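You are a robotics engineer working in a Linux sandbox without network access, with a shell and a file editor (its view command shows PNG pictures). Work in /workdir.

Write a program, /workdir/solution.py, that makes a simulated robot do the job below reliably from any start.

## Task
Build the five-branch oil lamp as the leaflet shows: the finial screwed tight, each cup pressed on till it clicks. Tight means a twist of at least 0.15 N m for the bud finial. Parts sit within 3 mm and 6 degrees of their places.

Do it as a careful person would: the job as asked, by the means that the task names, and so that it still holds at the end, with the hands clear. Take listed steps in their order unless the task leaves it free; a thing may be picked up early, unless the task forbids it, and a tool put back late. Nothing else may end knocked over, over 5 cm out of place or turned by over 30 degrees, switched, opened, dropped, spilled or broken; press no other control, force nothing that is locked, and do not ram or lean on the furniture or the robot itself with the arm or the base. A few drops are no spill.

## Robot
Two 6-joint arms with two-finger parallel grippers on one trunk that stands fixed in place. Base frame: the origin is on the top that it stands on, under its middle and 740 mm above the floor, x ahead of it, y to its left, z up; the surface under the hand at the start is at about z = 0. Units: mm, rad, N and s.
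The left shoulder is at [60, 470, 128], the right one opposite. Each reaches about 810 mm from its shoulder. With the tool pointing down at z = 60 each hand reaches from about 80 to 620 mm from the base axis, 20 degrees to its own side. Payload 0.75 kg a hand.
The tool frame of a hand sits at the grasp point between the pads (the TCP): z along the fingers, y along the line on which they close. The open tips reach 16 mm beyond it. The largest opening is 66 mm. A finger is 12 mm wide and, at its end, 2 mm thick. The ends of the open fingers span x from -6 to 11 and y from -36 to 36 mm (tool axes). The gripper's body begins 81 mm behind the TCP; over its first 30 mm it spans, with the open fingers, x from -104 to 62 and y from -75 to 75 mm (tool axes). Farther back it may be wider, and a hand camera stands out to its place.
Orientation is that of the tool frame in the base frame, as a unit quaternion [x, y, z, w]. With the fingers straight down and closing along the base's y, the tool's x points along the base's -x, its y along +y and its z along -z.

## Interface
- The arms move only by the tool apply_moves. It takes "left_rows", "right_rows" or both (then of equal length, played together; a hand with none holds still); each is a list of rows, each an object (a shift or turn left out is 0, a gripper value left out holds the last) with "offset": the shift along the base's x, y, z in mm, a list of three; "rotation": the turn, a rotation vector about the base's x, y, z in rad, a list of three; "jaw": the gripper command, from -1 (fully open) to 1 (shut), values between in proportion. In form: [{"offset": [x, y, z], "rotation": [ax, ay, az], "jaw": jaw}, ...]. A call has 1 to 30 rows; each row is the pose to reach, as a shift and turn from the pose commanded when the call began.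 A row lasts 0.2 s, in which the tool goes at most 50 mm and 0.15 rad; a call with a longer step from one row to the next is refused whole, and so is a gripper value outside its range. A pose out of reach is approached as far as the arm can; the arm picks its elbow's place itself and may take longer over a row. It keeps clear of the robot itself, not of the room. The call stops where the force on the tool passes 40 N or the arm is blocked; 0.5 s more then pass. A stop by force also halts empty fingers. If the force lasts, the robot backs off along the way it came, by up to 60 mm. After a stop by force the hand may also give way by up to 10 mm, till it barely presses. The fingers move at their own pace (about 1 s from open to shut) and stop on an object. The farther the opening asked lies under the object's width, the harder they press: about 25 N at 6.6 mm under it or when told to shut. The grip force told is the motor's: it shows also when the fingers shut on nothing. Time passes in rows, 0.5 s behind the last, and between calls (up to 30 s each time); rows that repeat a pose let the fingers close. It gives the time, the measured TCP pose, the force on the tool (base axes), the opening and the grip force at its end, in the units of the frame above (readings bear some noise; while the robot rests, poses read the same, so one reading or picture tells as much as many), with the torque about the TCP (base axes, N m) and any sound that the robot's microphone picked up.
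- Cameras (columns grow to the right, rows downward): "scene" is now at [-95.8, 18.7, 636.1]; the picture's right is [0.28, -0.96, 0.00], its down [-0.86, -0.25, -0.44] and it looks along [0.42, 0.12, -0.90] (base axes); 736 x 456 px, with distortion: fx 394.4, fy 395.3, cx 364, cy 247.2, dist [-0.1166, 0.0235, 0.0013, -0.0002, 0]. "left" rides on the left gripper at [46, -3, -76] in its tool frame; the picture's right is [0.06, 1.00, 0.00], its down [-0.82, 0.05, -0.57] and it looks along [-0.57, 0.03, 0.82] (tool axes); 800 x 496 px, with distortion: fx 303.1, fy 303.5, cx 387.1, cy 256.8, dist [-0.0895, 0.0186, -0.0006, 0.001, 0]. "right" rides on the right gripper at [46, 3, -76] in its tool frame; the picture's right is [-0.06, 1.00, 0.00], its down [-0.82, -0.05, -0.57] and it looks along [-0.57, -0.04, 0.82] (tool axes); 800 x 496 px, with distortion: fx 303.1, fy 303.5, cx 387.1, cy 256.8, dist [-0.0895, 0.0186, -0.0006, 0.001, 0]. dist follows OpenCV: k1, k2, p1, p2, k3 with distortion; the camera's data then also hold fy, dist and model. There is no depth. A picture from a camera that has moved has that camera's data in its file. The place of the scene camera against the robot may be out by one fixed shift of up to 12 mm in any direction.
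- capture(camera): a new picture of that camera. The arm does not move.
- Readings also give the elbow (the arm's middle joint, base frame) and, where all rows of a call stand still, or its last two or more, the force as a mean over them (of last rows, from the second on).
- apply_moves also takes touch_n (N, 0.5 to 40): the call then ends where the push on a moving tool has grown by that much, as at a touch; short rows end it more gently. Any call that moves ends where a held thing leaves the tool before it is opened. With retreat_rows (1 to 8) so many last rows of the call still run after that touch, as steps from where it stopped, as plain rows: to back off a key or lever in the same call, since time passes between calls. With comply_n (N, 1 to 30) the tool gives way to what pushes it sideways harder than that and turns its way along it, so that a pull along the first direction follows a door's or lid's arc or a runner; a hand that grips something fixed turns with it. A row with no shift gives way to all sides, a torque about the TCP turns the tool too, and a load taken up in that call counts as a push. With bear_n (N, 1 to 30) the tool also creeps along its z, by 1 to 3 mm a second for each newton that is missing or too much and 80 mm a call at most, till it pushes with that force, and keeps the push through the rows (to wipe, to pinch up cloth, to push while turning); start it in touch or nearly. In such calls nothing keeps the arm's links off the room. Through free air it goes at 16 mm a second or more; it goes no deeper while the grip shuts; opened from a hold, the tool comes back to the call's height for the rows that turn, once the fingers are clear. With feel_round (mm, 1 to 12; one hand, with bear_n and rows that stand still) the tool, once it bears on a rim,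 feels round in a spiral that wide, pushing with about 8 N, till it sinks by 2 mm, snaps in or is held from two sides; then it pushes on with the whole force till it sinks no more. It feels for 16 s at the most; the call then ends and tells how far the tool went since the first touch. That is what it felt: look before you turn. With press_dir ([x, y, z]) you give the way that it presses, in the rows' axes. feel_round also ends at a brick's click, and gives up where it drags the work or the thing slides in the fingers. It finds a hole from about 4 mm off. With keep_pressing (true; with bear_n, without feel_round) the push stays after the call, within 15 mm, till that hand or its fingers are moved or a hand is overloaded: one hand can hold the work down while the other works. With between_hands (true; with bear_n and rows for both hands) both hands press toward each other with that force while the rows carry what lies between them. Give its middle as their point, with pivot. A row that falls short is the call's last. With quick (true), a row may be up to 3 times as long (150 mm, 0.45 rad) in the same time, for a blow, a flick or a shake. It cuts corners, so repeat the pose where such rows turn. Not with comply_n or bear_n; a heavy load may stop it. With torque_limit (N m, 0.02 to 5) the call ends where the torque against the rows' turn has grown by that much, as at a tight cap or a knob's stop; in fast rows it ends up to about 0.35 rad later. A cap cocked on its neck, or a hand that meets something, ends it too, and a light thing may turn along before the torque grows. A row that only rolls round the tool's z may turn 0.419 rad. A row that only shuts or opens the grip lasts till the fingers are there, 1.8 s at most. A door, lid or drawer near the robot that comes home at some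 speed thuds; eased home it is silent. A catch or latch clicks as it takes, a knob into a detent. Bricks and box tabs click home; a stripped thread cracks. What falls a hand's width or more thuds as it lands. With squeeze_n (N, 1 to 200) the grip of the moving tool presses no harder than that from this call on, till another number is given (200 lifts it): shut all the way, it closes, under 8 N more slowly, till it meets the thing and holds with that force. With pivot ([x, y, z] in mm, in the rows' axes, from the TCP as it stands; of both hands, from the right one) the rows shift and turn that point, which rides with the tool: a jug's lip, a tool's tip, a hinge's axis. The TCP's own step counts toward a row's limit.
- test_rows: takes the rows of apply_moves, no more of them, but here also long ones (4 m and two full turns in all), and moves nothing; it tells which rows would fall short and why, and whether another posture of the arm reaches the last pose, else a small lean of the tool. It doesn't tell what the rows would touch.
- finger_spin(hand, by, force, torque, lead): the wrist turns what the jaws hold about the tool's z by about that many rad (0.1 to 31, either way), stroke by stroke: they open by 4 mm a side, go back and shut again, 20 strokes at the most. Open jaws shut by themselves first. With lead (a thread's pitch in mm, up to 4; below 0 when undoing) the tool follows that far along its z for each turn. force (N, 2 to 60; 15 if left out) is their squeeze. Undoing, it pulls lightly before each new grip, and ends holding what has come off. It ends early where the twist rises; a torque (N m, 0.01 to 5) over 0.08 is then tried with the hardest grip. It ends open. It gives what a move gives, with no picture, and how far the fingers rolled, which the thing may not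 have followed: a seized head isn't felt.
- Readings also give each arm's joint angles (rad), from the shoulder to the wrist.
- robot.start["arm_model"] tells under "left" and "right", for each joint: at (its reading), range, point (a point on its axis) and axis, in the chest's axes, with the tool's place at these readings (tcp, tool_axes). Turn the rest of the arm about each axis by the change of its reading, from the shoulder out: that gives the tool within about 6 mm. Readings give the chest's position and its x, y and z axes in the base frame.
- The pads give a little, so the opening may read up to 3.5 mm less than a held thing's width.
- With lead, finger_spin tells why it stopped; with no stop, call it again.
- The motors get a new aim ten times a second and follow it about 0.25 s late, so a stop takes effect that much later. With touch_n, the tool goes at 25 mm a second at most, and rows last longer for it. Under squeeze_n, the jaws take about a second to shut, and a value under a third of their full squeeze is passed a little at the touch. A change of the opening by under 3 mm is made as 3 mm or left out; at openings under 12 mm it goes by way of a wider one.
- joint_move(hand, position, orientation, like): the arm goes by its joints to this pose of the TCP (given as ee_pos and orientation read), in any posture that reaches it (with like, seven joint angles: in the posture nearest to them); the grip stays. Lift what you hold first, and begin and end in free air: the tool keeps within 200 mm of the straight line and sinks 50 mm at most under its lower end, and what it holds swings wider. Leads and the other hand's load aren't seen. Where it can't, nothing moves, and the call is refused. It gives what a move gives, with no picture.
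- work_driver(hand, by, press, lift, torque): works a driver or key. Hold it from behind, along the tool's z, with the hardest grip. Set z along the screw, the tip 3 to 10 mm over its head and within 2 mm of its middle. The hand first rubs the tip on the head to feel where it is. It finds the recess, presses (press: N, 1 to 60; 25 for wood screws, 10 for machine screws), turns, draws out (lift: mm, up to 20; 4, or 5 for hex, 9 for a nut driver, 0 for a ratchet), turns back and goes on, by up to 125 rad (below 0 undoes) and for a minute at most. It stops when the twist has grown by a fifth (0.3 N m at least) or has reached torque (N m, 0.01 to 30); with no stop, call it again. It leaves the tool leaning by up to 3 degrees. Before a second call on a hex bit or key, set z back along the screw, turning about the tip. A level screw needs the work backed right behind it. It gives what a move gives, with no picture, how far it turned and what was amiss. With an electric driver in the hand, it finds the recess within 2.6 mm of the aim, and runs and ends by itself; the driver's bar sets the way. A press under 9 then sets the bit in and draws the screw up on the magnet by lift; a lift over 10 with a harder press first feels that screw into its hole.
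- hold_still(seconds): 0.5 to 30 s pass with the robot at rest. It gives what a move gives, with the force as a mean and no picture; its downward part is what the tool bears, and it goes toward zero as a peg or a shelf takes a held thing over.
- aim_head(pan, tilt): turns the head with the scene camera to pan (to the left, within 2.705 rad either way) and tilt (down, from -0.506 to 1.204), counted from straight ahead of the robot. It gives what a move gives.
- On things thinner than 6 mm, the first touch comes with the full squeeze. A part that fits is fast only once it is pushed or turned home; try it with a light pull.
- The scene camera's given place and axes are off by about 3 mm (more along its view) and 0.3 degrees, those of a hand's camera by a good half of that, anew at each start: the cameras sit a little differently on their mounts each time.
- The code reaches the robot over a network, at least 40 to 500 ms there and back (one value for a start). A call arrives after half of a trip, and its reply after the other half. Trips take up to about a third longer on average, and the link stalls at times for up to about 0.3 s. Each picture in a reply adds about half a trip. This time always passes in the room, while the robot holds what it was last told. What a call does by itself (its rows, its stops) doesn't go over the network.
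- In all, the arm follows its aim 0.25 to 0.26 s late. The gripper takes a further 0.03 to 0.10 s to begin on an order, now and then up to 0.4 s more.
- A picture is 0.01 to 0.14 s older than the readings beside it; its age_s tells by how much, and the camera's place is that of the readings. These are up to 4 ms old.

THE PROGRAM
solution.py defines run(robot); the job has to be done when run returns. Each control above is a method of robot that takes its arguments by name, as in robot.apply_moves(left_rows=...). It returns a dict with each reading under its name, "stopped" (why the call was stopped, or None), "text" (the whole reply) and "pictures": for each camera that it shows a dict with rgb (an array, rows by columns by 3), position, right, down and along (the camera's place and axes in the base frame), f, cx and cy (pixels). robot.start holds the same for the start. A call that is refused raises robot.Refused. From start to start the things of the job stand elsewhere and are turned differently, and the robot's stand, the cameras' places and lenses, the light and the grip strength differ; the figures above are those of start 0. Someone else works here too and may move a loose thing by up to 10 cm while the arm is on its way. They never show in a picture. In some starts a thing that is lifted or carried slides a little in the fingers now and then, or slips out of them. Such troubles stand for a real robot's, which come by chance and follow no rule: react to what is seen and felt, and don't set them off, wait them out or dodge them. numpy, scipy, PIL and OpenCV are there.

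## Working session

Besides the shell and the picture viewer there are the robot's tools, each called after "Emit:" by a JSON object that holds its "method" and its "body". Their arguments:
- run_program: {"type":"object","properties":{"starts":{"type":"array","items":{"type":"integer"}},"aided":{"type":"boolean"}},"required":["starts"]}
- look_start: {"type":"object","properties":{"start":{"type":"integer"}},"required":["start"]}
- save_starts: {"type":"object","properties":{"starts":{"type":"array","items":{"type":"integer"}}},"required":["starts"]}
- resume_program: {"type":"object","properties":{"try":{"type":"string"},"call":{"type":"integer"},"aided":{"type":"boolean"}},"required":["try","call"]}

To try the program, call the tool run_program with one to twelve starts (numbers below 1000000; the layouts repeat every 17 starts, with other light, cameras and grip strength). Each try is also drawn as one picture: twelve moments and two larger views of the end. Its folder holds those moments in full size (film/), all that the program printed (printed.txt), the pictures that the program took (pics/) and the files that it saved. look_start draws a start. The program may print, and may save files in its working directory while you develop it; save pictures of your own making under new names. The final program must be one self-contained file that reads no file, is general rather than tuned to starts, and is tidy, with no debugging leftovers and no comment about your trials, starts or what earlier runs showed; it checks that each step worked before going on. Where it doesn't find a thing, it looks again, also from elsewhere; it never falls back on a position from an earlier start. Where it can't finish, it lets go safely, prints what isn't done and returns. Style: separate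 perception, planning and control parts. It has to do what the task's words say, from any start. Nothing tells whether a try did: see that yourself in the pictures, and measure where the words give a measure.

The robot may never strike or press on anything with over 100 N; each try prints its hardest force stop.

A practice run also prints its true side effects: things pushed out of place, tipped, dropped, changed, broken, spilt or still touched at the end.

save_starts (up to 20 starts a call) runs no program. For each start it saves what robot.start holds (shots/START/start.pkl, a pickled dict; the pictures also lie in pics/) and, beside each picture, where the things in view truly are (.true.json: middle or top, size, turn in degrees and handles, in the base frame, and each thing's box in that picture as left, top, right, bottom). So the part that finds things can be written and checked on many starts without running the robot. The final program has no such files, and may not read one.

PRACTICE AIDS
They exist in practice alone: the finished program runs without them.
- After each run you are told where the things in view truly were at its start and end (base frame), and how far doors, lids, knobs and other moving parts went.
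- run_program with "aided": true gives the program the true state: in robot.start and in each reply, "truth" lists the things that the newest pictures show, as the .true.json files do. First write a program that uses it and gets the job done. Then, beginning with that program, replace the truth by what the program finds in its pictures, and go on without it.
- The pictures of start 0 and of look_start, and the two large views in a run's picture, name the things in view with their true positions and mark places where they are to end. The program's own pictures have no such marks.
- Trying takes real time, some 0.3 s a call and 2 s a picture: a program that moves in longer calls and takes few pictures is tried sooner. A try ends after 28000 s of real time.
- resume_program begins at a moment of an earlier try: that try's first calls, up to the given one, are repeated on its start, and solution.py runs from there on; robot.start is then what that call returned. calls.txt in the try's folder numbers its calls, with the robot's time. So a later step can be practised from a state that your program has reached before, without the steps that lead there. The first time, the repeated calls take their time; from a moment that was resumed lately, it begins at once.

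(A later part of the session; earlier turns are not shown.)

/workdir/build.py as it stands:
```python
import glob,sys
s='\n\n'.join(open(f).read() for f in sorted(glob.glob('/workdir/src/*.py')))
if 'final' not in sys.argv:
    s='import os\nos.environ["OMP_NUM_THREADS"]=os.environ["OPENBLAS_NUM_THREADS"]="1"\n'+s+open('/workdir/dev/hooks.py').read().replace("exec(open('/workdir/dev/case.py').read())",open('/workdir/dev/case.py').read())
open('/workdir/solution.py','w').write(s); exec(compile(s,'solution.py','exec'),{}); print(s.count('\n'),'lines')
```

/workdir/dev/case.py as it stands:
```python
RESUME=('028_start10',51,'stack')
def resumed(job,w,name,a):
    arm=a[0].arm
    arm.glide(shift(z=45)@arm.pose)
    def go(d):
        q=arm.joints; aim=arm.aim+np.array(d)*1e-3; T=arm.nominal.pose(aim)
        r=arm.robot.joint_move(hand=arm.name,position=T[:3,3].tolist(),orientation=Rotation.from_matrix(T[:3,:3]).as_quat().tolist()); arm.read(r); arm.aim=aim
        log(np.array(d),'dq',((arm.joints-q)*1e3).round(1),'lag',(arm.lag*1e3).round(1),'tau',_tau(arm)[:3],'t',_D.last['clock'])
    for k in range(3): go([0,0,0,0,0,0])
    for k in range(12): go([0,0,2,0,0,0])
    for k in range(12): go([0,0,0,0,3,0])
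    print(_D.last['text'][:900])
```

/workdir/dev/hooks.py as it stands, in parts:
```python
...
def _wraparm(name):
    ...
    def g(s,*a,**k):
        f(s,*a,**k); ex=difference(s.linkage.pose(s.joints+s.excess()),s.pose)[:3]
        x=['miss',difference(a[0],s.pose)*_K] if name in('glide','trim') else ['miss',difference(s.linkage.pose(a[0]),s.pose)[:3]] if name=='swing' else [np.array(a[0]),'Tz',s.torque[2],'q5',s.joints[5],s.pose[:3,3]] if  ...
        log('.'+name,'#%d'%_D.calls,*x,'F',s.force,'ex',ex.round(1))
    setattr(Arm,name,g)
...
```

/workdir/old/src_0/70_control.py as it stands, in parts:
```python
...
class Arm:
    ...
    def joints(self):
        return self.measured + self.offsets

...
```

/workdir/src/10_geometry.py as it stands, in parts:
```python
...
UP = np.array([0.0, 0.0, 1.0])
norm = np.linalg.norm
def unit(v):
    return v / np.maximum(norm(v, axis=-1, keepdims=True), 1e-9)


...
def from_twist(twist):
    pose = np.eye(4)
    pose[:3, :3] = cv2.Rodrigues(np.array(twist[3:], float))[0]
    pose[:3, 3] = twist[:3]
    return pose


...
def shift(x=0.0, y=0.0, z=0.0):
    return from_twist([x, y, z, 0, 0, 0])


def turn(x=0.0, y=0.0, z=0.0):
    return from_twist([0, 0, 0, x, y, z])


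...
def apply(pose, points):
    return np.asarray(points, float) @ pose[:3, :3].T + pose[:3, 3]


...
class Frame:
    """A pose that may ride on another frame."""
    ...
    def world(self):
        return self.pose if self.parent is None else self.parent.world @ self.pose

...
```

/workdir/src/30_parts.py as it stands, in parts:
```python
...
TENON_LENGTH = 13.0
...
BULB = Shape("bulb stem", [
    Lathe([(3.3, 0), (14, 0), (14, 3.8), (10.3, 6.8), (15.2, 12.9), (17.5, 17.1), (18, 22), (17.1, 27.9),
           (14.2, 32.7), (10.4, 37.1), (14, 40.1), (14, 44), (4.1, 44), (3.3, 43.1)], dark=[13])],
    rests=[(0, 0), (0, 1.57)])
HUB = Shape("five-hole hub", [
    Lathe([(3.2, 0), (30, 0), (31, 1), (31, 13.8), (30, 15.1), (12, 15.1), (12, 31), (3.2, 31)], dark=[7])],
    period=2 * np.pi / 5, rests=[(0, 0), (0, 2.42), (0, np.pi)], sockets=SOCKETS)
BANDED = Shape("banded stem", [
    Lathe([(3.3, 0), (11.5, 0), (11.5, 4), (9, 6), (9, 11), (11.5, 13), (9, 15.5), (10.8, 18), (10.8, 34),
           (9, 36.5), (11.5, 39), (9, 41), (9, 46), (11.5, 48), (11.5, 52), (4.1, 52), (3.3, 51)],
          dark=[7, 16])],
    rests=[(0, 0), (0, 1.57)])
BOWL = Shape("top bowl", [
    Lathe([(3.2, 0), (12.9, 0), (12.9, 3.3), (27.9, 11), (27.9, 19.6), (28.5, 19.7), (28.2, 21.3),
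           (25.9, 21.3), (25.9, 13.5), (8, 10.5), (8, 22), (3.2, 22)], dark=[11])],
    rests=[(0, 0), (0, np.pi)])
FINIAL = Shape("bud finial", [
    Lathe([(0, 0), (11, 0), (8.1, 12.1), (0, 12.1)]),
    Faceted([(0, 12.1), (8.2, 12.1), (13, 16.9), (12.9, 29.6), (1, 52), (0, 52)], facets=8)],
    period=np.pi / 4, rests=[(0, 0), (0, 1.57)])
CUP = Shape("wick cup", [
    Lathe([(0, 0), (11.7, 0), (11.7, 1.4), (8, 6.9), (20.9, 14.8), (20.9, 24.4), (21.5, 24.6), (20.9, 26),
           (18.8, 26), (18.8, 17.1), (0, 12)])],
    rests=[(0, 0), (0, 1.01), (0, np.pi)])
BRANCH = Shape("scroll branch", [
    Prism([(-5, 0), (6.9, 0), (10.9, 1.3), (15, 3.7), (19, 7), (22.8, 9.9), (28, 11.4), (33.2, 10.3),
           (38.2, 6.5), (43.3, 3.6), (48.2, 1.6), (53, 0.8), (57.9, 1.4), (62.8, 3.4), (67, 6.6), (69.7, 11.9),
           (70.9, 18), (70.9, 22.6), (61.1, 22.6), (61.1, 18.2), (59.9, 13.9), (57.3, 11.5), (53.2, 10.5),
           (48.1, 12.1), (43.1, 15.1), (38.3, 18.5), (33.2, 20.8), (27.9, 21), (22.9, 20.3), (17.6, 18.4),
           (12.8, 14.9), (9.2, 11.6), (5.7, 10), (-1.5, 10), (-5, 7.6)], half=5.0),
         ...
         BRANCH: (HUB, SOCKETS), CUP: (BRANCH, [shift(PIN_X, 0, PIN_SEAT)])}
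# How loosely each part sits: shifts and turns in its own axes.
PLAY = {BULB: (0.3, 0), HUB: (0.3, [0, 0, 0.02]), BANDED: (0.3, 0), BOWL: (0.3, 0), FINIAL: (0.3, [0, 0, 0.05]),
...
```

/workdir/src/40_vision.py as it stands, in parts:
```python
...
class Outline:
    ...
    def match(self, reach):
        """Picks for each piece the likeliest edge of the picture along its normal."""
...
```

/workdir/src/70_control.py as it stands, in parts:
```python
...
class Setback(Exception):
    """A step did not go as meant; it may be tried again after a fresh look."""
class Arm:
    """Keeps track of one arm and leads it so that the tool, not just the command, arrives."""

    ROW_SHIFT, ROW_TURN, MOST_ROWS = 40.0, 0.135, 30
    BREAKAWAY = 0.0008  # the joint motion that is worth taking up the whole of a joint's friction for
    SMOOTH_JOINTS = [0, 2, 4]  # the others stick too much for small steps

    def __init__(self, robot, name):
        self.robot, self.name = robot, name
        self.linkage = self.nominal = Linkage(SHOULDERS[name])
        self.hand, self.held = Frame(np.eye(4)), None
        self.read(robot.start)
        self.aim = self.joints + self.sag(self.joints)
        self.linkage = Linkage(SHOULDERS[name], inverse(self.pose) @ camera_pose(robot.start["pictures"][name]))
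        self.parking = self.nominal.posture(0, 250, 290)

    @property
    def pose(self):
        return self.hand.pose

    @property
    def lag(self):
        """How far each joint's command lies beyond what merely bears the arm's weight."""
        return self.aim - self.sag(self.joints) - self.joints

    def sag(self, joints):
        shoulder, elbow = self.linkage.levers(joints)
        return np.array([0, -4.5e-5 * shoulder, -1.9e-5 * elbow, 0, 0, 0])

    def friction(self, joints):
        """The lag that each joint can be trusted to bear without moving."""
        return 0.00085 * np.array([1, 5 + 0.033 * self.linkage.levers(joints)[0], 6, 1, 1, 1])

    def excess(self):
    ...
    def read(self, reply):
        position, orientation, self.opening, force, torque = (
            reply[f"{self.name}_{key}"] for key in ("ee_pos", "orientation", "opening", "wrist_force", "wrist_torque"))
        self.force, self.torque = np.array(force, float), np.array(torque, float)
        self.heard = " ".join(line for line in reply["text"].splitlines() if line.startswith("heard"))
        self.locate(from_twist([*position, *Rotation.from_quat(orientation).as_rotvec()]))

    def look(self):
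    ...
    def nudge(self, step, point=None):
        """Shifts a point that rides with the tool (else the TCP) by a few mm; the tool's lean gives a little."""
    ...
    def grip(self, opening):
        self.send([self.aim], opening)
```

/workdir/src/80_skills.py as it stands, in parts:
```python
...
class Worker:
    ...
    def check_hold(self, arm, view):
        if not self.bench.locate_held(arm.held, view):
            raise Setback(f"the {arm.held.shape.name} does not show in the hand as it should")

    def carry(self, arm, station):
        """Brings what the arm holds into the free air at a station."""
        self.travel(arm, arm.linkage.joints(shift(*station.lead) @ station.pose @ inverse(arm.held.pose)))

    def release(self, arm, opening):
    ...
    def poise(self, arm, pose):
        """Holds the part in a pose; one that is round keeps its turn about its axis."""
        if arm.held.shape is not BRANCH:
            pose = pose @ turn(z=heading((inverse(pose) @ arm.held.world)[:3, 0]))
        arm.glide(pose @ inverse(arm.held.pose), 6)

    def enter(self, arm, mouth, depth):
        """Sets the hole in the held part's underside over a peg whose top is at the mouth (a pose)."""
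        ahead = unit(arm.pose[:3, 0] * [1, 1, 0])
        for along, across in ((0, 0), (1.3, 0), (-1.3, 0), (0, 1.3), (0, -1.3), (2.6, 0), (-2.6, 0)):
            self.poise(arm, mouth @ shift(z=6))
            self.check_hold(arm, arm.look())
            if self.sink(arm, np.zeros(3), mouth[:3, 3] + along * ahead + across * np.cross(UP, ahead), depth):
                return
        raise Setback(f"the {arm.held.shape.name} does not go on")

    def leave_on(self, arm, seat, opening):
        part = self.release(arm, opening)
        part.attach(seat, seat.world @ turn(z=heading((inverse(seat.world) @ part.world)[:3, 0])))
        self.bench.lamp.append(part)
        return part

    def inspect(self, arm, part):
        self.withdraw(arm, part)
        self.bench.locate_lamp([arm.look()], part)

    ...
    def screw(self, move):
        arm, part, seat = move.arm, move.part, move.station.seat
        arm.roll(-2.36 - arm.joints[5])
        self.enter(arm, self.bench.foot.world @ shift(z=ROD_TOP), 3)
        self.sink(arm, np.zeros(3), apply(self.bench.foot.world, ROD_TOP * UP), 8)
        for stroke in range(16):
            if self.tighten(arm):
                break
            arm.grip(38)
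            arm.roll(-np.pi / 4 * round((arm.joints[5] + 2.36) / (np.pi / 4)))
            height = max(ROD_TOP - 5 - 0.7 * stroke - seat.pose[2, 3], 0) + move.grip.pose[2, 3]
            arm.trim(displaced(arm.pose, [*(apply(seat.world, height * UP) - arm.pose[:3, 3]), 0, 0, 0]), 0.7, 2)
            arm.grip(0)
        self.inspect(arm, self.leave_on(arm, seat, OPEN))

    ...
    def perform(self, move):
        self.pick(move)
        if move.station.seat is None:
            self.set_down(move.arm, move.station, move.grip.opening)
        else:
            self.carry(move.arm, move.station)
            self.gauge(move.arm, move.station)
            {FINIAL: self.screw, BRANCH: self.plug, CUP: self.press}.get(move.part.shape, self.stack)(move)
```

```bash
cd /workdir && cat runs/030_start10/trace.txt | sed 's/  */ /g'
```

```text
.glide #52 miss [-1.29 0.35 1.32 0.25 0.15 -0.56] F [ -6.1 8.7 -10.3] ex [-1.2 0.4 1.3]
[0 0 0 0 0 0] dq [-0.4 3.2 -1.5 1.4 4.8 8. ] lag [ 0.6 11.1 -9.5 -6.2 6.2 3.5] tau [0.38 0.22 1.11] t 108.20
[0 0 0 0 0 0] dq [-0.2 0.2 0.1 0.1 -0.3 -0.2] lag [ 0.8 10.8 -9.5 -6.2 6.5 3.7] tau [0.16 0.43 1.25] t 109.10
[0 0 0 0 0 0] dq [ 0.3 0.9 -1.6 -1.2 2.3 0.5] lag [ 0.4 9.9 -8. -5. 4.2 3.2] tau [0.28 0.31 1.15] t 109.90
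[0 0 2 0 0 0] dq [-0.2 0.2 0.1 0.1 -0.3 -0.2] lag [ 0.6 9.7 -6.1 -5.1 4.5 3.4] tau [0.24 0.79 1.42] t 110.80
[0 0 2 0 0 0] dq [-1.1 -1.2 2.6 -1. 0.4 0.9] lag [ 1.7 10.9 -6.6 -4.1 4. 2.6] tau [0.42 0.27 1.21] t 111.60
[0 0 2 0 0 0] dq [ 0. -0.1 0.8 0. -0.7 -0. ] lag [ 1.7 11. -5.4 -4.1 4.7 2.6] tau [-0.01 0.49 1.14] t 112.40
[0 0 2 0 0 0] dq [ 0.3 5.1 -2.9 -4.5 9.6 -0.8] lag [ 1.4 6. -0.5 0.5 -4.9 3.4] tau [-0.1 1.78 3.41] t 113.30
[0 0 2 0 0 0] dq [0. 0. 0. 0. 0. 0.] lag [ 1.4 6. 1.5 0.5 -4.9 3.4] tau [0.14 1.12 2.85] t 114.10
[0 0 2 0 0 0] dq [ 1.4 -0.1 0.4 -0.6 -0.4 1.4] lag [-0. 6. 3.1 1. -4.5 2. ] tau [-0.02 -0.38 -0.96] t 114.90
[0 0 2 0 0 0] dq [-1.3 1.3 4.1 2.3 -0.1 -3.4] lag [ 1.2 4.7 1. -1.2 -4.4 5.4] tau [-0.13 -0.51 -1.45] t 115.80
[0 0 2 0 0 0] dq [ 0.2 -0.4 1.1 -0.1 -0.8 0.1] lag [ 1.1 5.1 1.9 -1.2 -3.6 5.2] tau [ 0.16 -0.3 -0.99] t 116.60
[0 0 2 0 0 0] dq [ 1.4 -0.8 3.1 -2. -0.6 3.4] lag [-0.3 5.9 0.7 0.8 -3. 1.9] tau [-0.32 0.45 1.27] t 117.40
[0 0 2 0 0 0] dq [ 0.6 1.1 -1.4 -1.3 2. 0.7] lag [-0.9 4.8 4.1 2.1 -5. 1.2] tau [0.1 0.33 0.91] t 118.30
[0 0 2 0 0 0] dq [ 0.2 -0.7 4.4 -1.5 -1.9 2.1] lag [-1.1 5.5 1.7 3.6 -3.1 -0.9] tau [-0. -0.89 -1.36] t 119.10
[0 0 2 0 0 0] dq [-1.3 0.2 0.4 2.7 0.6 -4.1] lag [ 0.2 5.3 3.3 0.9 -3.7 3.2] tau [ 0.23 -0.36 -1.1 ] t 120.00
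[0 0 0 0 3 0] dq [ 0.5 1.8 -3. -0.6 5.5 0.6] lag [-0.3 3.5 6.3 1.5 -6.2 2.6] tau [-0.03 0.1 0.96] t 120.80
[0 0 0 0 3 0] dq [ 0. -0.1 0.8 0. -0.7 -0. ] lag [-0.3 3.6 5.5 1.5 -2.5 2.6] tau [-0.15 -0.17 -0.76] t 121.60
[0 0 0 0 3 0] dq [-0.8 -1.9 5. 0.3 -3.1 -0.9] lag [0.5 5.5 0.5 1.1 3.5 3.5] tau [ 0.14 -0.05 -0.2 ] t 122.40
[0 0 0 0 3 0] dq [0.7 1.7 0.6 0.7 3.2 2.6] lag [-0.2 3.8 -0.2 0.4 3.4 0.9] tau [-0.04 -0.46 -1.27] t 123.30
[0 0 0 0 3 0] dq [ 0.4 -1.1 2.8 -1.1 0.3 -0.3] lag [-0.6 4.9 -3. 1.5 6.1 1.2] tau [ 0.07 0.22 -0.04] t 124.10
[0 0 0 0 3 0] dq [ 0.5 0.1 -0.5 -0.6 4.8 0.6] lag [-1.1 4.8 -2.5 2.1 4.3 0.6] tau [0. 0.28 0.09] t 125.00
[0 0 0 0 3 0] dq [-1. 0.1 0.3 2.1 0.6 -1.1] lag [-0.1 4.7 -2.8 0. 6.7 1.8] tau [-0.07 0.66 0.43] t 125.80
[0 0 0 0 3 0] dq [ 1. 1. -0.8 -2.8 7.9 0.5] lag [-1.1 3.7 -1.9 2.8 1.8 1.3] tau [0.02 1.05 1.4 ] t 126.70
[0 0 0 0 3 0] dq [-0.2 -0.2 0.6 0.1 -0.4 -0.2] lag [-0.9 3.9 -2.6 2.7 5.1 1.5] tau [-0.22 0.05 -0.25] t 127.50
[0 0 0 0 3 0] dq [-0.1 0.2 -0.3 -0.1 7.3 1.9] lag [-0.8 3.7 -2.3 2.8 0.9 -0.4] tau [-0.2 0.65 1.21] t 128.30
[0 0 0 0 3 0] dq [-0.8 0.4 -0.3 2. 1. -0.9] lag [ 0. 3.3 -1.9 0.8 2.9 0.5] tau [0.31 0.61 1. ] t 129.20
[0 0 0 0 3 0] dq [-0.7 -0.9 2.1 0.6 6.3 -1.4] lag [ 0.7 4.2 -4. 0.2 -0.4 1.9] tau [0.35 1.12 2.65] t 130.00
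```

```bash
cd /workdir && cat > /tmp/ed.py <<'E'
def edit(p,*pairs):
    p='/workdir/'+p; s=open(p).read()
    for a,b in zip(pairs[::2],pairs[1::2]):
        assert s.count(a)==1,(s.count(a),a); s=s.replace(a,b)
    open(p,'w').write(s)
def method(p,name,new):
    """replace def name(...) (top level or method) by new text"""
    import re
    p='/workdir/'+p; L=open(p).read().split('\n')
    idx=[i for i,l in enumerate(L) if re.match(r'\s*def %s\('%name,l)]; assert len(idx)==1,(name,idx)
    i=idx[0]; ind=len(L[i])-len(L[i].lstrip()); j=i+1
    while j<len(L) and (not L[j].strip() or len(L[j])-len(L[j].lstrip())>ind): j+=1
    while not L[j-1].strip(): j-=1
    new=new.strip('\n')
    L[i:j+(0 if new else 1)]=new.split('\n') if new else []; open(p,'w').write('\n'.join(L))
E
cp /tmp/ed.py dev/ed.py; cd dev; python - <<'E'
from ed import *
edit('src/30_parts.py',"# How loosely each part sits","WEIGHTS = {BULB: 2.3, HUB: 4.0, BANDED: 1.3, BOWL: 1.5, FINIAL: 1.3, BRANCH: 0.9, CUP: 0.8}\n# How loosely each part sits")
edit('src/70_control.py',"-1.9e-5 * elbow, 0, 0, 0])","-1.9e-5 * elbow, 0, 0, 0]) * (1 + 0.13 * self.load)",
"    def sag(self","""    @property
    def load(self):
        return WEIGHTS[self.held.shape] if self.held else 0.0

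    @property
    def pressure(self):
        \"\"\"About how hard the tool bears down, beyond the drag of the joints.\"\"\"
        return self.force[2] + self.load - self.drag

    def sag(self""",
"self.hand, self.held = Frame(np.eye(4)), None","self.hand, self.held, self.drag = Frame(np.eye(4)), None, self.LEAST_DRAG",
"    SMOOTH_JOINTS","    LEAST_DRAG = 6.0  # the upward force that the joints' friction feigns on the way down\n    SMOOTH_JOINTS")
method('src/80_skills.py','sink','''
    def sink(self, arm, tip, mouth, depth, sideways=0.7, force=4.0):
        """Lowers the tip of what is held in small steps to so far under the mouth; False if it meets something."""
        for _ in range(30):
            point = apply(arm.held.world, tip)
            miss, height = (mouth - point)[:2], (point - mouth)[2]
            if height < -depth:
                return True
            if height > 2:
                arm.drag += np.clip(arm.pressure - 0.5, 0, 2)
            if arm.pressure > force:
                return False
            steering = height > -1.5
            down = np.clip(abs(height) / 2, 1.2, 3) * (not steering or norm(miss) < sideways + 0.4 * max(height, 0))
            arm.nudge([*(0.7 * miss * steering), -max(down, 0.3)], point)
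        return False
''')
edit('src/80_skills.py',"mouth @ shift(z=6))","mouth @ shift(z=8))","        arm.roll(-2.36 - arm.joints[5])\n","",
"""        \"\"\"Brings what the arm holds into the free air at a station.\"\"\"
""","""        \"\"\"Brings what the arm holds into the free air at a station.\"\"\"
        arm.drag = arm.LEAST_DRAG
""",
"""            self.carry(move.arm, move.station)
            self.gauge""","""            if move.part.shape is FINIAL:
                roll = move.arm.linkage.joints(move.station.pose @ move.grip.pose)[5]
                move = move._replace(station=move.station._replace(pose=move.station.pose @ turn(z=roll + 2.36)))
            self.carry(move.arm, move.station)
            self.gauge""")
method('src/80_skills.py','plug','''
    def rub(self, arm, tip, direction, level):
        """Draws the tip of what is held lightly along what it rests on; tells whether it sank to the level."""
        for _ in range(12):
            point = apply(arm.held.world, tip)
            if point[2] < level:
                return True
            arm.nudge(0.7 * direction + UP * np.clip(0.4 * (arm.pressure - 3), -1, 1), point)
        return False

    def plug(self, move):
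        arm, part, seat = move.arm, move.part, move.station.seat
        tip = -TENON_LENGTH * UP
        for side in (1, -1, 1, -1):
            corner = unit(np.array([1.0, side, 0]))
            landing = seat.world @ from_twist([*-2.2 * corner, *0.1 * np.cross(UP, corner)])
            self.poise(arm, shift(z=8) @ landing @ shift(*-tip))
            self.check_hold(arm, arm.look())
            self.sink(arm, tip, landing[:3, 3], 3, force=2.5)
            if self.rub(arm, tip, seat.world[:3, :3] @ corner, seat.world[2, 3] - 3):
                break
        self.poise(arm, seat.world @ shift(z=(part.world - seat.world)[2, 3] - 2))
        self.sink(arm, tip, seat.world[:3, 3], TENON_LENGTH + 2)
        if (part.world - seat.world)[2, 3] > 1:
            raise Setback("the tenon does not go in")
        self.inspect(arm, self.leave_on(arm, seat, move.grip.opening))
''')
edit('dev/hooks.py',"'F',s.force,'ex',ex.round(1))","'F',s.force,'p%.1f'%s.pressure,'ex',ex.round(1))")
E
cd ..; echo "RESUME=None" > dev/case.py; python build.py
cat > dev/tr.sh <<'E'
#!/bin/bash
# tr.sh run from-call to-call [grep -v pattern]
awk -v a=$2 -v b=$3 '{ if (match($0,/#[0-9]+/)) n=substr($0,RSTART+1,RLENGTH-1)+0; if (n>=a && n<=b) print }' /workdir/runs/$1/trace.txt | grep -v "${4:-^$}" | sed 's/  */ /g; s/\[ /[/g; s/ \]/]/g' | cut -c1-170
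E
chmod +x dev/tr.sh
```

```text
2181 lines
```

Emit:
{"method": "run_program", "body": {"starts": [6,15,5,10,0,8], "aided": true}}

```text
start 6: the program ran to its end; ended at 978 s after 589 calls; force stops 0; side effects: lamp branch is still touched; picture: runs/031_start6/film.png
truly, at the start (base frame, mm): lamp foot middle [200.0, -12.0, 100.0], turned 55.0 degrees; bulb stem middle [503.0, 254.0, 22.0], turned 129.0 degrees; five-hole hub middle [491.0, 103.0, 16.0], turned -92.0 degrees; banded stem middle [317.0, -132.0, 26.0], turned -136.0 degrees; top bowl middle [353.0, -202.0, 11.0], turned 13.0 degrees; scroll branch middle [374.0, 145.0, 14.0], turned -28.0 degrees; scroll branch middle [164.0, 133.0, 14.0], turned 141.0 degrees; scroll branch middle [280.0, 355.0, 8.0], turned -176.0 degrees; scroll branch middle [343.0, 8.0, 14.0], turned -124.0 degrees; scroll branch middle [209.0, 234.0, 14.0], turned -129.0 degrees; bud finial middle [186.0, -161.0, 26.0], turned 12.0 degrees; wick cup middle [395.0, -87.0, 13.0], turned 165.0 degrees; wick cup middle [389.0, -320.0, 13.0], turned -147.0 degrees; wick cup middle [448.0, -14.0, 13.0], turned 81.0 degrees; wick cup middle [229.0, -322.0, 13.0], turned 139.0 degrees; wick cup middle [470.0, -365.0, 13.0], turned -177.0 degrees
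truly, at the end (base frame, mm): lamp foot middle [200.0, -13.0, 100.0], turned 55.0 degrees; five-hole hub middle [200.0, -12.0, 99.0], turned -110.0 degrees; banded stem middle [200.0, -12.0, 141.0], turned -83.0 degrees; top bowl middle [200.0, -12.0, 178.0], turned 90.0 degrees; scroll branch middle [100.0, 252.0, 14.0], turned -91.0 degrees; scroll branch middle [184.0, 43.0, 107.0], turned 106.0 degrees; scroll branch middle [280.0, 355.0, 8.0], turned -176.0 degrees; scroll branch middle [246.0, -49.0, 107.0], turned -38.0 degrees; scroll branch middle [248.0, 17.0, 117.0], turned 34.0 degrees; bud finial middle [200.0, -13.0, 215.0], turned 156.0 degrees; wick cup middle [395.0, -87.0, 13.0], turned 165.0 degrees; wick cup middle [389.0, -320.0, 13.0], turned -147.0 degrees; wick cup middle [448.0, -14.0, 13.0], turned 81.0 degrees; wick cup middle [229.0, -322.0, 13.0], turned 139.0 degrees; wick cup middle [470.0, -365.0, 13.0], turned -177.0 degrees; branch board middle [374.0, 309.0, 10.0], turned -94.0 degrees
setback #589 the tenon does not go in
calls 589 real 1698 cpu 50 lamp 8

start 15: the program ran to its end; ended at 220 s after 100 calls; force stops 0; side effects: none; picture: runs/031_start15/film.png
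truly, at the start (base frame, mm): lamp foot middle [290.0, -5.0, 100.0], turned -173.0 degrees; bulb stem middle [302.0, -341.0, 22.0], turned -53.0 degrees; five-hole hub middle [505.0, 25.0, 16.0], turned -86.0 degrees; banded stem middle [250.0, -161.0, 26.0], turned -98.0 degrees; top bowl middle [413.0, -225.0, 11.0], turned -149.0 degrees; scroll branch middle [238.0, 167.0, 14.0], turned -29.0 degrees; scroll branch middle [502.0, 149.0, 14.0], turned -67.0 degrees; scroll branch middle [523.0, 251.0, 14.0], turned 37.0 degrees; scroll branch middle [287.0, 279.0, 8.0], turned -65.0 degrees; scroll branch middle [202.0, 352.0, 14.0], turned -144.0 degrees; bud finial middle [313.0, -258.0, 26.0], turned 19.0 degrees; wick cup middle [214.0, -451.0, 13.0], turned 45.0 degrees; wick cup middle [392.0, -368.0, 13.0], turned -103.0 degrees; wick cup middle [129.0, -77.0, 13.0], turned -132.0 degrees; wick cup middle [481.0, -379.0, 13.0], turned -33.0 degrees; wick cup middle [498.0, -129.0, 13.0], turned -3.0 degrees
truly, at the end (base frame, mm): lamp foot middle [247.0, -26.0, 100.0], turned -172.0 degrees; bulb stem middle [247.0, -26.0, 62.0], turned 125.0 degrees; five-hole hub middle [462.0, 114.0, 16.0], turned -81.0 degrees; banded stem middle [250.0, -161.0, 26.0], turned -98.0 degrees; top bowl middle [413.0, -225.0, 11.0], turned -149.0 degrees; scroll branch middle [238.0, 167.0, 14.0], turned -29.0 degrees; scroll branch middle [502.0, 149.0, 14.0], turned -67.0 degrees; scroll branch middle [523.0, 251.0, 14.0], turned 37.0 degrees; scroll branch middle [287.0, 279.0, 8.0], turned -65.0 degrees; scroll branch middle [202.0, 352.0, 14.0], turned -144.0 degrees; bud finial middle [313.0, -258.0, 26.0], turned 19.0 degrees; wick cup middle [214.0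, -451.0, 13.0], turned 45.0 degrees; wick cup middle [392.0, -368.0, 13.0], turned -103.0 degrees; wick cup middle [129.0, -77.0, 13.0], turned -132.0 degrees; wick cup middle [481.0, -379.0, 13.0], turned -33.0 degrees; wick cup middle [498.0, -129.0, 13.0], turned -3.0 degrees
setback #100 the five-hole hub is not where it was
calls 100 real 263 cpu 32 lamp 2

start 5: the program ran to its end; ended at 734 s after 474 calls; force stops 0; side effects: lamp branch is still touched; picture: runs/031_start5/film.png
truly, at the start (base frame, mm): lamp foot middle [322.0, -73.0, 100.0], turned -76.0 degrees; bulb stem middle [456.0, -164.0, 22.0], turned 178.0 degrees; five-hole hub middle [472.0, 101.0, 16.0], turned -108.0 degrees; banded stem middle [169.0, -155.0, 26.0], turned 40.0 degrees; top bowl middle [269.0, -218.0, 11.0], turned 158.0 degrees; scroll branch middle [500.0, 235.0, 14.0], turned 23.0 degrees; scroll branch middle [181.0, -6.0, 14.0], turned 148.0 degrees; scroll branch middle [122.0, 206.0, 14.0], turned 176.0 degrees; scroll branch middle [519.0, 324.0, 14.0], turned 108.0 degrees; scroll branch middle [343.0, 70.0, 14.0], turned -49.0 degrees; bud finial middle [364.0, -407.0, 26.0], turned -53.0 degrees; wick cup middle [433.0, -368.0, 13.0], turned -38.0 degrees; wick cup middle [480.0, -446.0, 13.0], turned 115.0 degrees; wick cup middle [465.0, -261.0, 13.0], turned 142.0 degrees; wick cup middle [352.0, -262.0, 13.0], turned 55.0 degrees; wick cup middle [464.0, -50.0, 13.0], turned 68.0 degrees
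truly, at the end (base frame, mm): lamp foot middle [321.0, -73.0, 100.0], turned -84.0 degrees; bulb stem middle [321.0, -74.0, 62.0], turned -159.0 degrees; five-hole hub middle [321.0, -73.0, 99.0], turned -95.0 degrees; banded stem middle [321.0, -74.0, 141.0], turned 64.0 degrees; top bowl middle [320.0, -74.0, 178.0], turned -59.0 degrees; scroll branch middle [147.0, -249.0, 14.0], turned 60.0 degrees; scroll branch middle [122.0, 206.0, 14.0], turned 176.0 degrees; scroll branch middle [294.0, -27.0, 116.0], turned 121.0 degrees; bud finial middle [321.0, -73.0, 215.0], turned 86.0 degrees; wick cup middle [433.0, -368.0, 13.0], turned -38.0 degrees; wick cup middle [480.0, -446.0, 13.0], turned 115.0 degrees; wick cup middle [465.0, -261.0, 13.0], turned 142.0 degrees; wick cup middle [352.0, -262.0, 13.0], turned 55.0 degrees; wick cup middle [464.0, -50.0, 13.0], turned 68.0 degrees; branch board middle [360.0, 255.0, 10.0], turned -90.0 degrees; leaflet middle [630.0, -51.0, 133.0], turned -91.0 degrees
setback #474 the tenon does not go in
calls 474 real 1362 cpu 47 lamp 6

start 10: the program ran to its end; ended at 1291 s after 910 calls; force stops 0; side effects: none; picture: runs/031_start10/film.png
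truly, at the start (base frame, mm): lamp foot middle [325.0, 122.0, 100.0], turned 118.0 degrees; bulb stem middle [130.0, 236.0, 22.0], turned -41.0 degrees; five-hole hub middle [486.0, 223.0, 16.0], turned -87.0 degrees; banded stem middle [187.0, 245.0, 26.0], turned -98.0 degrees; top bowl middle [487.0, -32.0, 11.0], turned -141.0 degrees; scroll branch middle [162.0, 585.0, 14.0], turned 176.0 degrees; scroll branch middle [346.0, 279.0, 14.0], turned 157.0 degrees; scroll branch middle [505.0, 561.0, 14.0], turned -67.0 degrees; scroll branch middle [180.0, 378.0, 14.0], turned -132.0 degrees; scroll branch middle [484.0, 327.0, 14.0], turned -90.0 degrees; bud finial middle [333.0, -48.0, 26.0], turned -109.0 degrees; wick cup middle [193.0, -1.0, 13.0], turned -121.0 degrees; wick cup middle [370.0, -139.0, 13.0], turned 14.0 degrees; wick cup middle [143.0, -97.0, 13.0], turned 156.0 degrees; wick cup middle [487.0, 85.0, 13.0], turned 116.0 degrees; wick cup middle [443.0, -131.0, 13.0], turned 25.0 degrees
truly, at the end (base frame, mm): lamp foot middle [322.0, 123.0, 100.0], turned 115.0 degrees; five-hole hub middle [322.0, 123.0, 99.0], turned -144.0 degrees; banded stem middle [322.0, 123.0, 141.0], turned 140.0 degrees; top bowl middle [322.0, 123.0, 178.0], turned -114.0 degrees; scroll branch middle [275.0, 89.0, 107.0], turned -144.0 degrees; scroll branch middle [437.0, 155.0, 8.0], turned 177.0 degrees; scroll branch middle [339.0, 178.0, 107.0], turned 72.0 degrees; bud finial middle [322.0, 123.0, 215.0], turned -8.0 degrees; wick cup middle [349.0, 208.0, 136.0], turned -48.0 degrees; wick cup middle [249.0, 70.0, 136.0], turned 4.0 degrees; wick cup middle [117.0, -32.0, 13.0], turned 148.0 degrees; wick cup middle [269.0, 47.0, 19.0], turned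 -7.0 degrees
setback #910 the wick cup is not where it was
calls 910 real 2285 cpu 77 lamp 15

start 0: the program ran to its end; ended at 333 s after 207 calls; force stops 0; side effects: none; picture: runs/031_start0/film.png
truly, at the start (base frame, mm): lamp foot middle [287.0, -30.0, 100.0], turned -93.0 degrees; bulb stem middle [203.0, 330.0, 22.0], turned -90.0 degrees; five-hole hub middle [394.0, 115.0, 16.0], turned -73.0 degrees; banded stem middle [106.0, -297.0, 26.0], turned -85.0 degrees; top bowl middle [342.0, -176.0, 11.0], turned -34.0 degrees; scroll branch middle [257.0, 140.0, 14.0], turned -173.0 degrees; scroll branch middle [404.0, 241.0, 14.0], turned -80.0 degrees; scroll branch middle [162.0, -110.0, 14.0], turned -97.0 degrees; scroll branch middle [249.0, 521.0, 14.0], turned -104.0 degrees; scroll branch middle [158.0, 133.0, 14.0], turned 159.0 degrees; bud finial middle [307.0, 70.0, 26.0], turned -68.0 degrees; wick cup middle [410.0, -33.0, 13.0], turned 110.0 degrees; wick cup middle [477.0, -286.0, 13.0], turned 50.0 degrees; wick cup middle [483.0, -374.0, 13.0], turned -47.0 degrees; wick cup middle [259.0, -301.0, 13.0], turned 100.0 degrees; wick cup middle [222.0, -173.0, 13.0], turned 32.0 degrees
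truly, at the end (base frame, mm): lamp foot middle [287.0, -30.0, 100.0], turned -93.0 degrees; five-hole hub middle [287.0, -29.0, 100.0], turned -29.0 degrees; banded stem middle [287.0, -30.0, 141.0], turned 39.0 degrees; top bowl middle [287.0, -29.0, 178.0], turned 24.0 degrees; scroll branch middle [257.0, 140.0, 14.0], turned -173.0 degrees; scroll branch middle [404.0, 241.0, 14.0], turned -80.0 degrees; scroll branch middle [162.0, -110.0, 14.0], turned -97.0 degrees; scroll branch middle [249.0, 521.0, 14.0], turned -104.0 degrees; scroll branch middle [158.0, 133.0, 14.0], turned 159.0 degrees; bud finial middle [144.0, 52.0, 26.0], turned -35.0 degrees; wick cup middle [410.0, -33.0, 13.0], turned 110.0 degrees; wick cup middle [477.0, -286.0, 13.0], turned 50.0 degrees; wick cup middle [483.0, -374.0, 13.0], turned -47.0 degrees; wick cup middle [259.0, -301.0, 13.0], turned 100.0 degrees; wick cup middle [222.0, -173.0, 13.0], turned 32.0 degrees; branch board middle [310.0, 305.0, 10.0], turned -90.0 degrees
setback #207 stopped in row 7 (right hand): the held thing left the tool; the commanded pose is now the measured one
calls 207 real 479 cpu 39 lamp 5

start 8: the program ran to its end; ended at 91 s after 37 calls; force stops 0; side effects: none; picture: runs/031_start8/film.png
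truly, at the start (base frame, mm): lamp foot middle [220.0, 68.0, 100.0], turned -107.0 degrees; bulb stem middle [154.0, 292.0, 22.0], turned -125.0 degrees; five-hole hub middle [489.0, 81.0, 16.0], turned -96.0 degrees; banded stem middle [155.0, -218.0, 26.0], turned 86.0 degrees; top bowl middle [493.0, -345.0, 11.0], turned 160.0 degrees; scroll branch middle [291.0, 491.0, 14.0], turned 50.0 degrees; scroll branch middle [271.0, 274.0, 16.0], turned -5.0 degrees; scroll branch middle [475.0, 194.0, 14.0], turned -94.0 degrees; scroll branch middle [340.0, -10.0, 14.0], turned 76.0 degrees; scroll branch middle [372.0, 159.0, 27.0], turned 106.0 degrees; bud finial middle [270.0, -66.0, 26.0], turned 48.0 degrees; wick cup middle [335.0, -133.0, 13.0], turned 135.0 degrees; wick cup middle [214.0, -145.0, 13.0], turned -100.0 degrees; wick cup middle [279.0, -244.0, 13.0], turned -13.0 degrees; wick cup middle [255.0, -327.0, 13.0], turned -35.0 degrees; wick cup middle [383.0, -260.0, 13.0], turned 113.0 degrees
truly, at the end (base frame, mm): lamp foot middle [220.0, 68.0, 100.0], turned -107.0 degrees; bulb stem middle [109.0, 326.0, 22.0], turned -123.0 degrees; five-hole hub middle [489.0, 81.0, 16.0], turned -96.0 degrees; banded stem middle [155.0, -218.0, 26.0], turned 86.0 degrees; top bowl middle [493.0, -345.0, 11.0], turned 160.0 degrees; scroll branch middle [291.0, 491.0, 14.0], turned 50.0 degrees; scroll branch middle [271.0, 274.0, 16.0], turned -5.0 degrees; scroll branch middle [475.0, 194.0, 14.0], turned -94.0 degrees; scroll branch middle [340.0, -10.0, 14.0], turned 76.0 degrees; scroll branch middle [372.0, 159.0, 27.0], turned 106.0 degrees; bud finial middle [270.0, -66.0, 26.0], turned 48.0 degrees; wick cup middle [335.0, -133.0,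 13.0], turned 135.0 degrees; wick cup middle [214.0, -145.0, 13.0], turned -100.0 degrees; wick cup middle [279.0, -244.0, 13.0], turned -13.0 degrees; wick cup middle [255.0, -327.0, 13.0], turned -35.0 degrees; wick cup middle [383.0, -260.0, 13.0], turned 113.0 degrees
setback #37 the bulb stem is not where it was
calls 37 real 139 cpu 29 lamp 1
```

View /workdir/runs/031_start10/film.png

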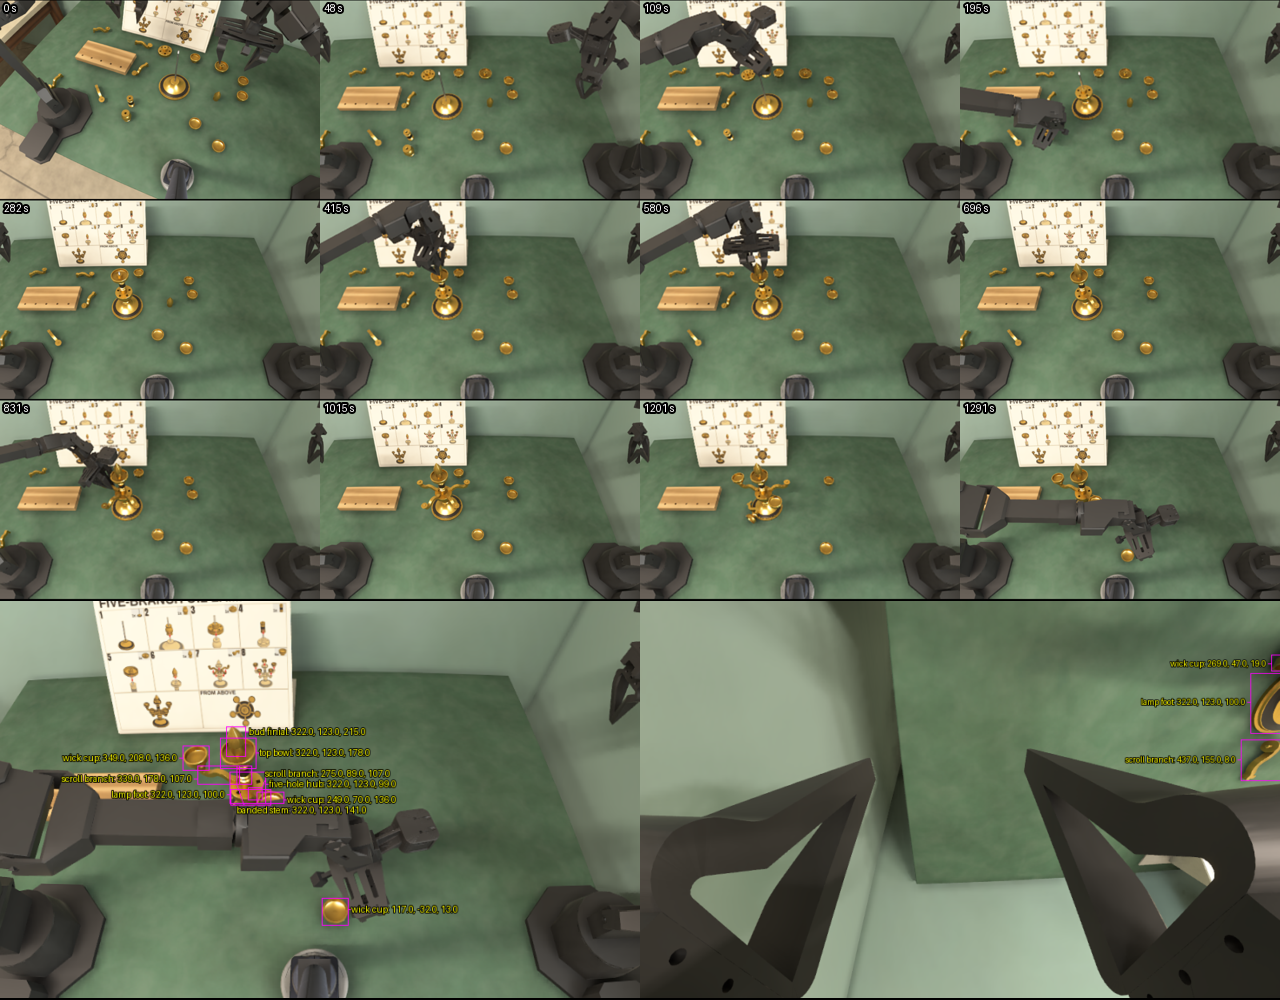

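```bash
cd /workdir; grep -E "perform|!!|screw|plug|press|inspect" runs/031_start10/trace.txt | sed 's/  */ /g' | cut -c1-175; tail -22 runs/031_start0/trace.txt | sed 's/  */ /g' | cut -c1-175
```

```text
 perform #35 t122 left bulb stem at [134. 238. 22.] grip [ 0. 0. 22.] lean 0.45i -> seat [328. 124. 192.] q [-0.93 -0.03 1.69 0.04 1.05 -0.19]
 inspect #72 t188
 perform #76 t196 left five-hole hub at [490. 225. 16.] grip [ 0. 0. 26.] lean 0.30i -> seat [328. 124. 193.] q [-0.86 0.06 1.52 -0.13 1.28 0.29]
 inspect #109 t249
 perform #113 t259 left banded stem at [191. 248. 26.] grip [ 0. 0. 36.] lean 0.45i -> seat [329. 125. 193.] q [-0.93 -0.04 1.65 0.04 1.1 -0.18]
 inspect #150 t327
 perform #154 t335 left top bowl at [490. -30. 11.] grip [ 0. 0. 16.] lean 0.60i -> seat [328. 124. 193.] q [-0.95 -0.11 1.85 0.09 0.83 -0.24]
 inspect #183 t389
 perform #187 t398 right bud finial at [336. -45. 26.] grip [ 0. 0. 22.] lean 0.30i -> table [150. 100. 0.] q [ 1.42 0.69 1.23 -0.05 0.95 0.04]
 perform #208 t448 left bud finial at [150. 101. 26.] grip [-2. -1. 19.] lean 0.00i -> seat [329. 124. 189.] q [-0.9 0.27 1.25 -0.04 1.64 0.26]
 screw #226 t499
 inspect #401 t1116
 perform #405 t1128 left scroll branch at [350. 281. 14.] grip [28. 0. 16.] lean 0.25o -> table [132. 219. 13.] q [-1.39 -0.04 2.34 -0.03 0.86 -1.94]
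 perform #428 t1179 left scroll branch at [ 99. 201. 14.] grip [22. 0. 14.] lean 0.50i -> seat [308. 112. 98.] q [-1.23 0.39 1.47 0.43 1.47 1.16]
 plug #447 t1224
 inspect #469 t1274
 perform #474 t1287 left scroll branch at [489. 329. 14.] grip [22. 0. 14.] lean 0.50o -> seat [307. 138. 99.] q [-1.04 -0.09 2.12 0.29 0.69 -0.66]
 plug #491 t1335
 inspect #511 t1384
 perform #515 t1392 left scroll branch at [184. 381. 14.] grip [16. 0. 11.] lean 0.90o -> table [168. 281. 13.] q [-1.51 0.02 2.48 0.61 1.09 0.65]
 perform #536 t1437 left scroll branch at [199. 300. 14.] grip [22. 0. 14.] lean 0.50o -> seat [332. 145. 99.] q [-0.59 0.12 1.86 -0.6 1.09 1.52]
 plug #551 t1466
 inspect #570 t1498
 perform #574 t1506 left scroll branch at [509. 564. 14.] grip [28. 0. 16.] lean 0.40o -> seat [347. 125. 99.] q [-0.71 0.63 1.03 -0.31 1.8 2.42]
 plug #593 t1544
 inspect #628 t1607
 perform #632 t1617 left scroll branch at [167. 588. 14.] grip [28. 0. 16.] lean 0.70o -> table [218. -81. 13.] q [-1.36 0.75 1.15 0.36 0.99 2.11]
 perform #654 t1665 right scroll branch at [ 249. -100. 14.] grip [16. 0. 11.] lean 0.60o -> seat [331. 104. 98.] q [ 0.98 0.76 0.9 0.46 1.17 -0.97]
 plug #670 t1704
 inspect #693 t1751
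 perform #697 t1760 left wick cup at [491. 87. 13.] grip [ 0. 0. 19.] lean 0.15i -> seat [254. 177. 125.] q [-0.99 -0.09 1.94 -0.02 1.16 -0.13]
 press #718 t1800
 !! heard: snap #744
 !! heard: thud #746
 inspect #746 t1869
 perform #750 t1879 left wick cup at [196. 2. 13.] grip [ 0. 0. 19.] lean 0.30i -> seat [352. 210. 124.] q [-0.73 -0.07 1.94 -0.02 0.96 -0.2 ]
 press #767 t1922
 !! heard: snap #783
 inspect #785 t1958
 perform #789 t1966 right wick cup at [ 374. -137. 13.] grip [ 0. 0. 19.] lean 0.45i -> seat [254. 73. 123.] q [ 1.22 0.47 1.25 0.02 0.99 -0.17]
 press #808 t1999
 !! heard: snap #835
 inspect #837 t2058
 perform #841 t2070 right wick cup at [ 446. -129. 13.] grip [ 0. 0. 19.] lean 0.45i -> seat [351. 41. 125.] q [ 1.06 0.53 1.13 -0.04 1.06 0.05]
 press #857 t2105
 !! heard: snap #901
 !! heard: thud #903
 inspect #903 t2261
 perform #907 t2274 left wick cup at [146. -95. 13.] grip [ 0. 0. 19.] lean 0.30i -> seat [413. 127. 125.] q [-0.64 0.44 1.23 -0.35 1.45 1.47]
 !! SETBACK the wick cup is not where it was #910
 -> False
 .grip #192 46.20 F [-0.3 4.3 -0.7] p-6.7 ex [ 1.1 0.2 -1. ]
 .glide #193 miss [ 2.91 0.58 2.99 0.21 0.13 -0.04] F [ 0.1 -1.3 -5.8] p-11.8 ex [3.2 0.6 3. ]
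 locate v194 True [0.86] 0.86 [-1.82 0.04 -0.45 -0.11 0.01 1.02]
step #194 t447
 take_stock #194 t447
 .swing #195 miss [0.96 2.13 1.52] F [ 2.3 -1.2 -4.8] p-10.8 ex [0. 0. 0.]
 perform #196 t455 right bud finial at [147. 50. 26.] grip [-2. -1. 19.] lean 0.00i -> seat [289. -32. 189.] q [ 1.06 0.51 0.85 0.06 1.79 -0.11]
 grasp #196 t455
 .swing #197 miss [-0.45 -0.34 -0.43] F [-0.8 -9.8 -7.5] p-13.5 ex [0. 0. 0.]
 .swing #198 miss [ 1.15 0.98 -0.62] F [ -2.3 -15.3 -1. ] p-7.0 ex [0. 0. 0.]
 locate v199 True [0.87] 0.87 [-0.79 0.67 -0.08 0.2 -0.01 -0.7 ]
 .glide #200 miss [ 1.66 -0.71 -0.87 -0.23 0.09 -0.24] F [-0.1 -1.2 3.1] p-2.9 ex [ 0.8 -0.6 -1.3]
 locate v201 True [0.89 0.78] 0.83 [ 0.03 -0.05 0.12 0.05 -0.07 -0.38]
 .glide #202 miss [ 1.62 -1.43 0.17 -0.51 0. -0.29] F [-0.6 1.1 4.3] p-1.7 ex [ 1.2 -2.4 -1.2]
 .nudge #203 [ 1.29 -1.14 -0.66] at [145.32 50.21 26.71] F [-1.3 -7.1 1.7] p-4.3 ex [ 1.7 -3.5 -0.6]
 .nudge #204 [0.87 0.09 1.5 ] at [146.03 49.3 26.62] F [ -1.8 -10. -0.3] p-6.3 ex [ 1.9 -2.6 0.9]
 .nudge #205 [0.3 0.82 1.57] at [146.33 49.82 29.02] F [ -3.1 -15.1 -0.9] p-6.9 ex [ 1.9 -2.3 0.1]
 .trim #205 miss [ 0.08 0.5 -0.43 -0.11 -0.1 0.04] F [ -3.1 -15.1 -0.9] p-6.9 ex [ 1.9 -2.3 0.1]
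 .grip #206 25.20 F [ -2.4 -13.5 0.8] p-5.2 ex [ 1.9 -1.9 0. ]
 !! STOP stopped in row 7 (right hand): the held thing left the tool; the commanded pose is now the measured one
 !! SETBACK stopped in row 7 (right hand): the held thing left the tool; the commanded pose is now the measured one #207
```

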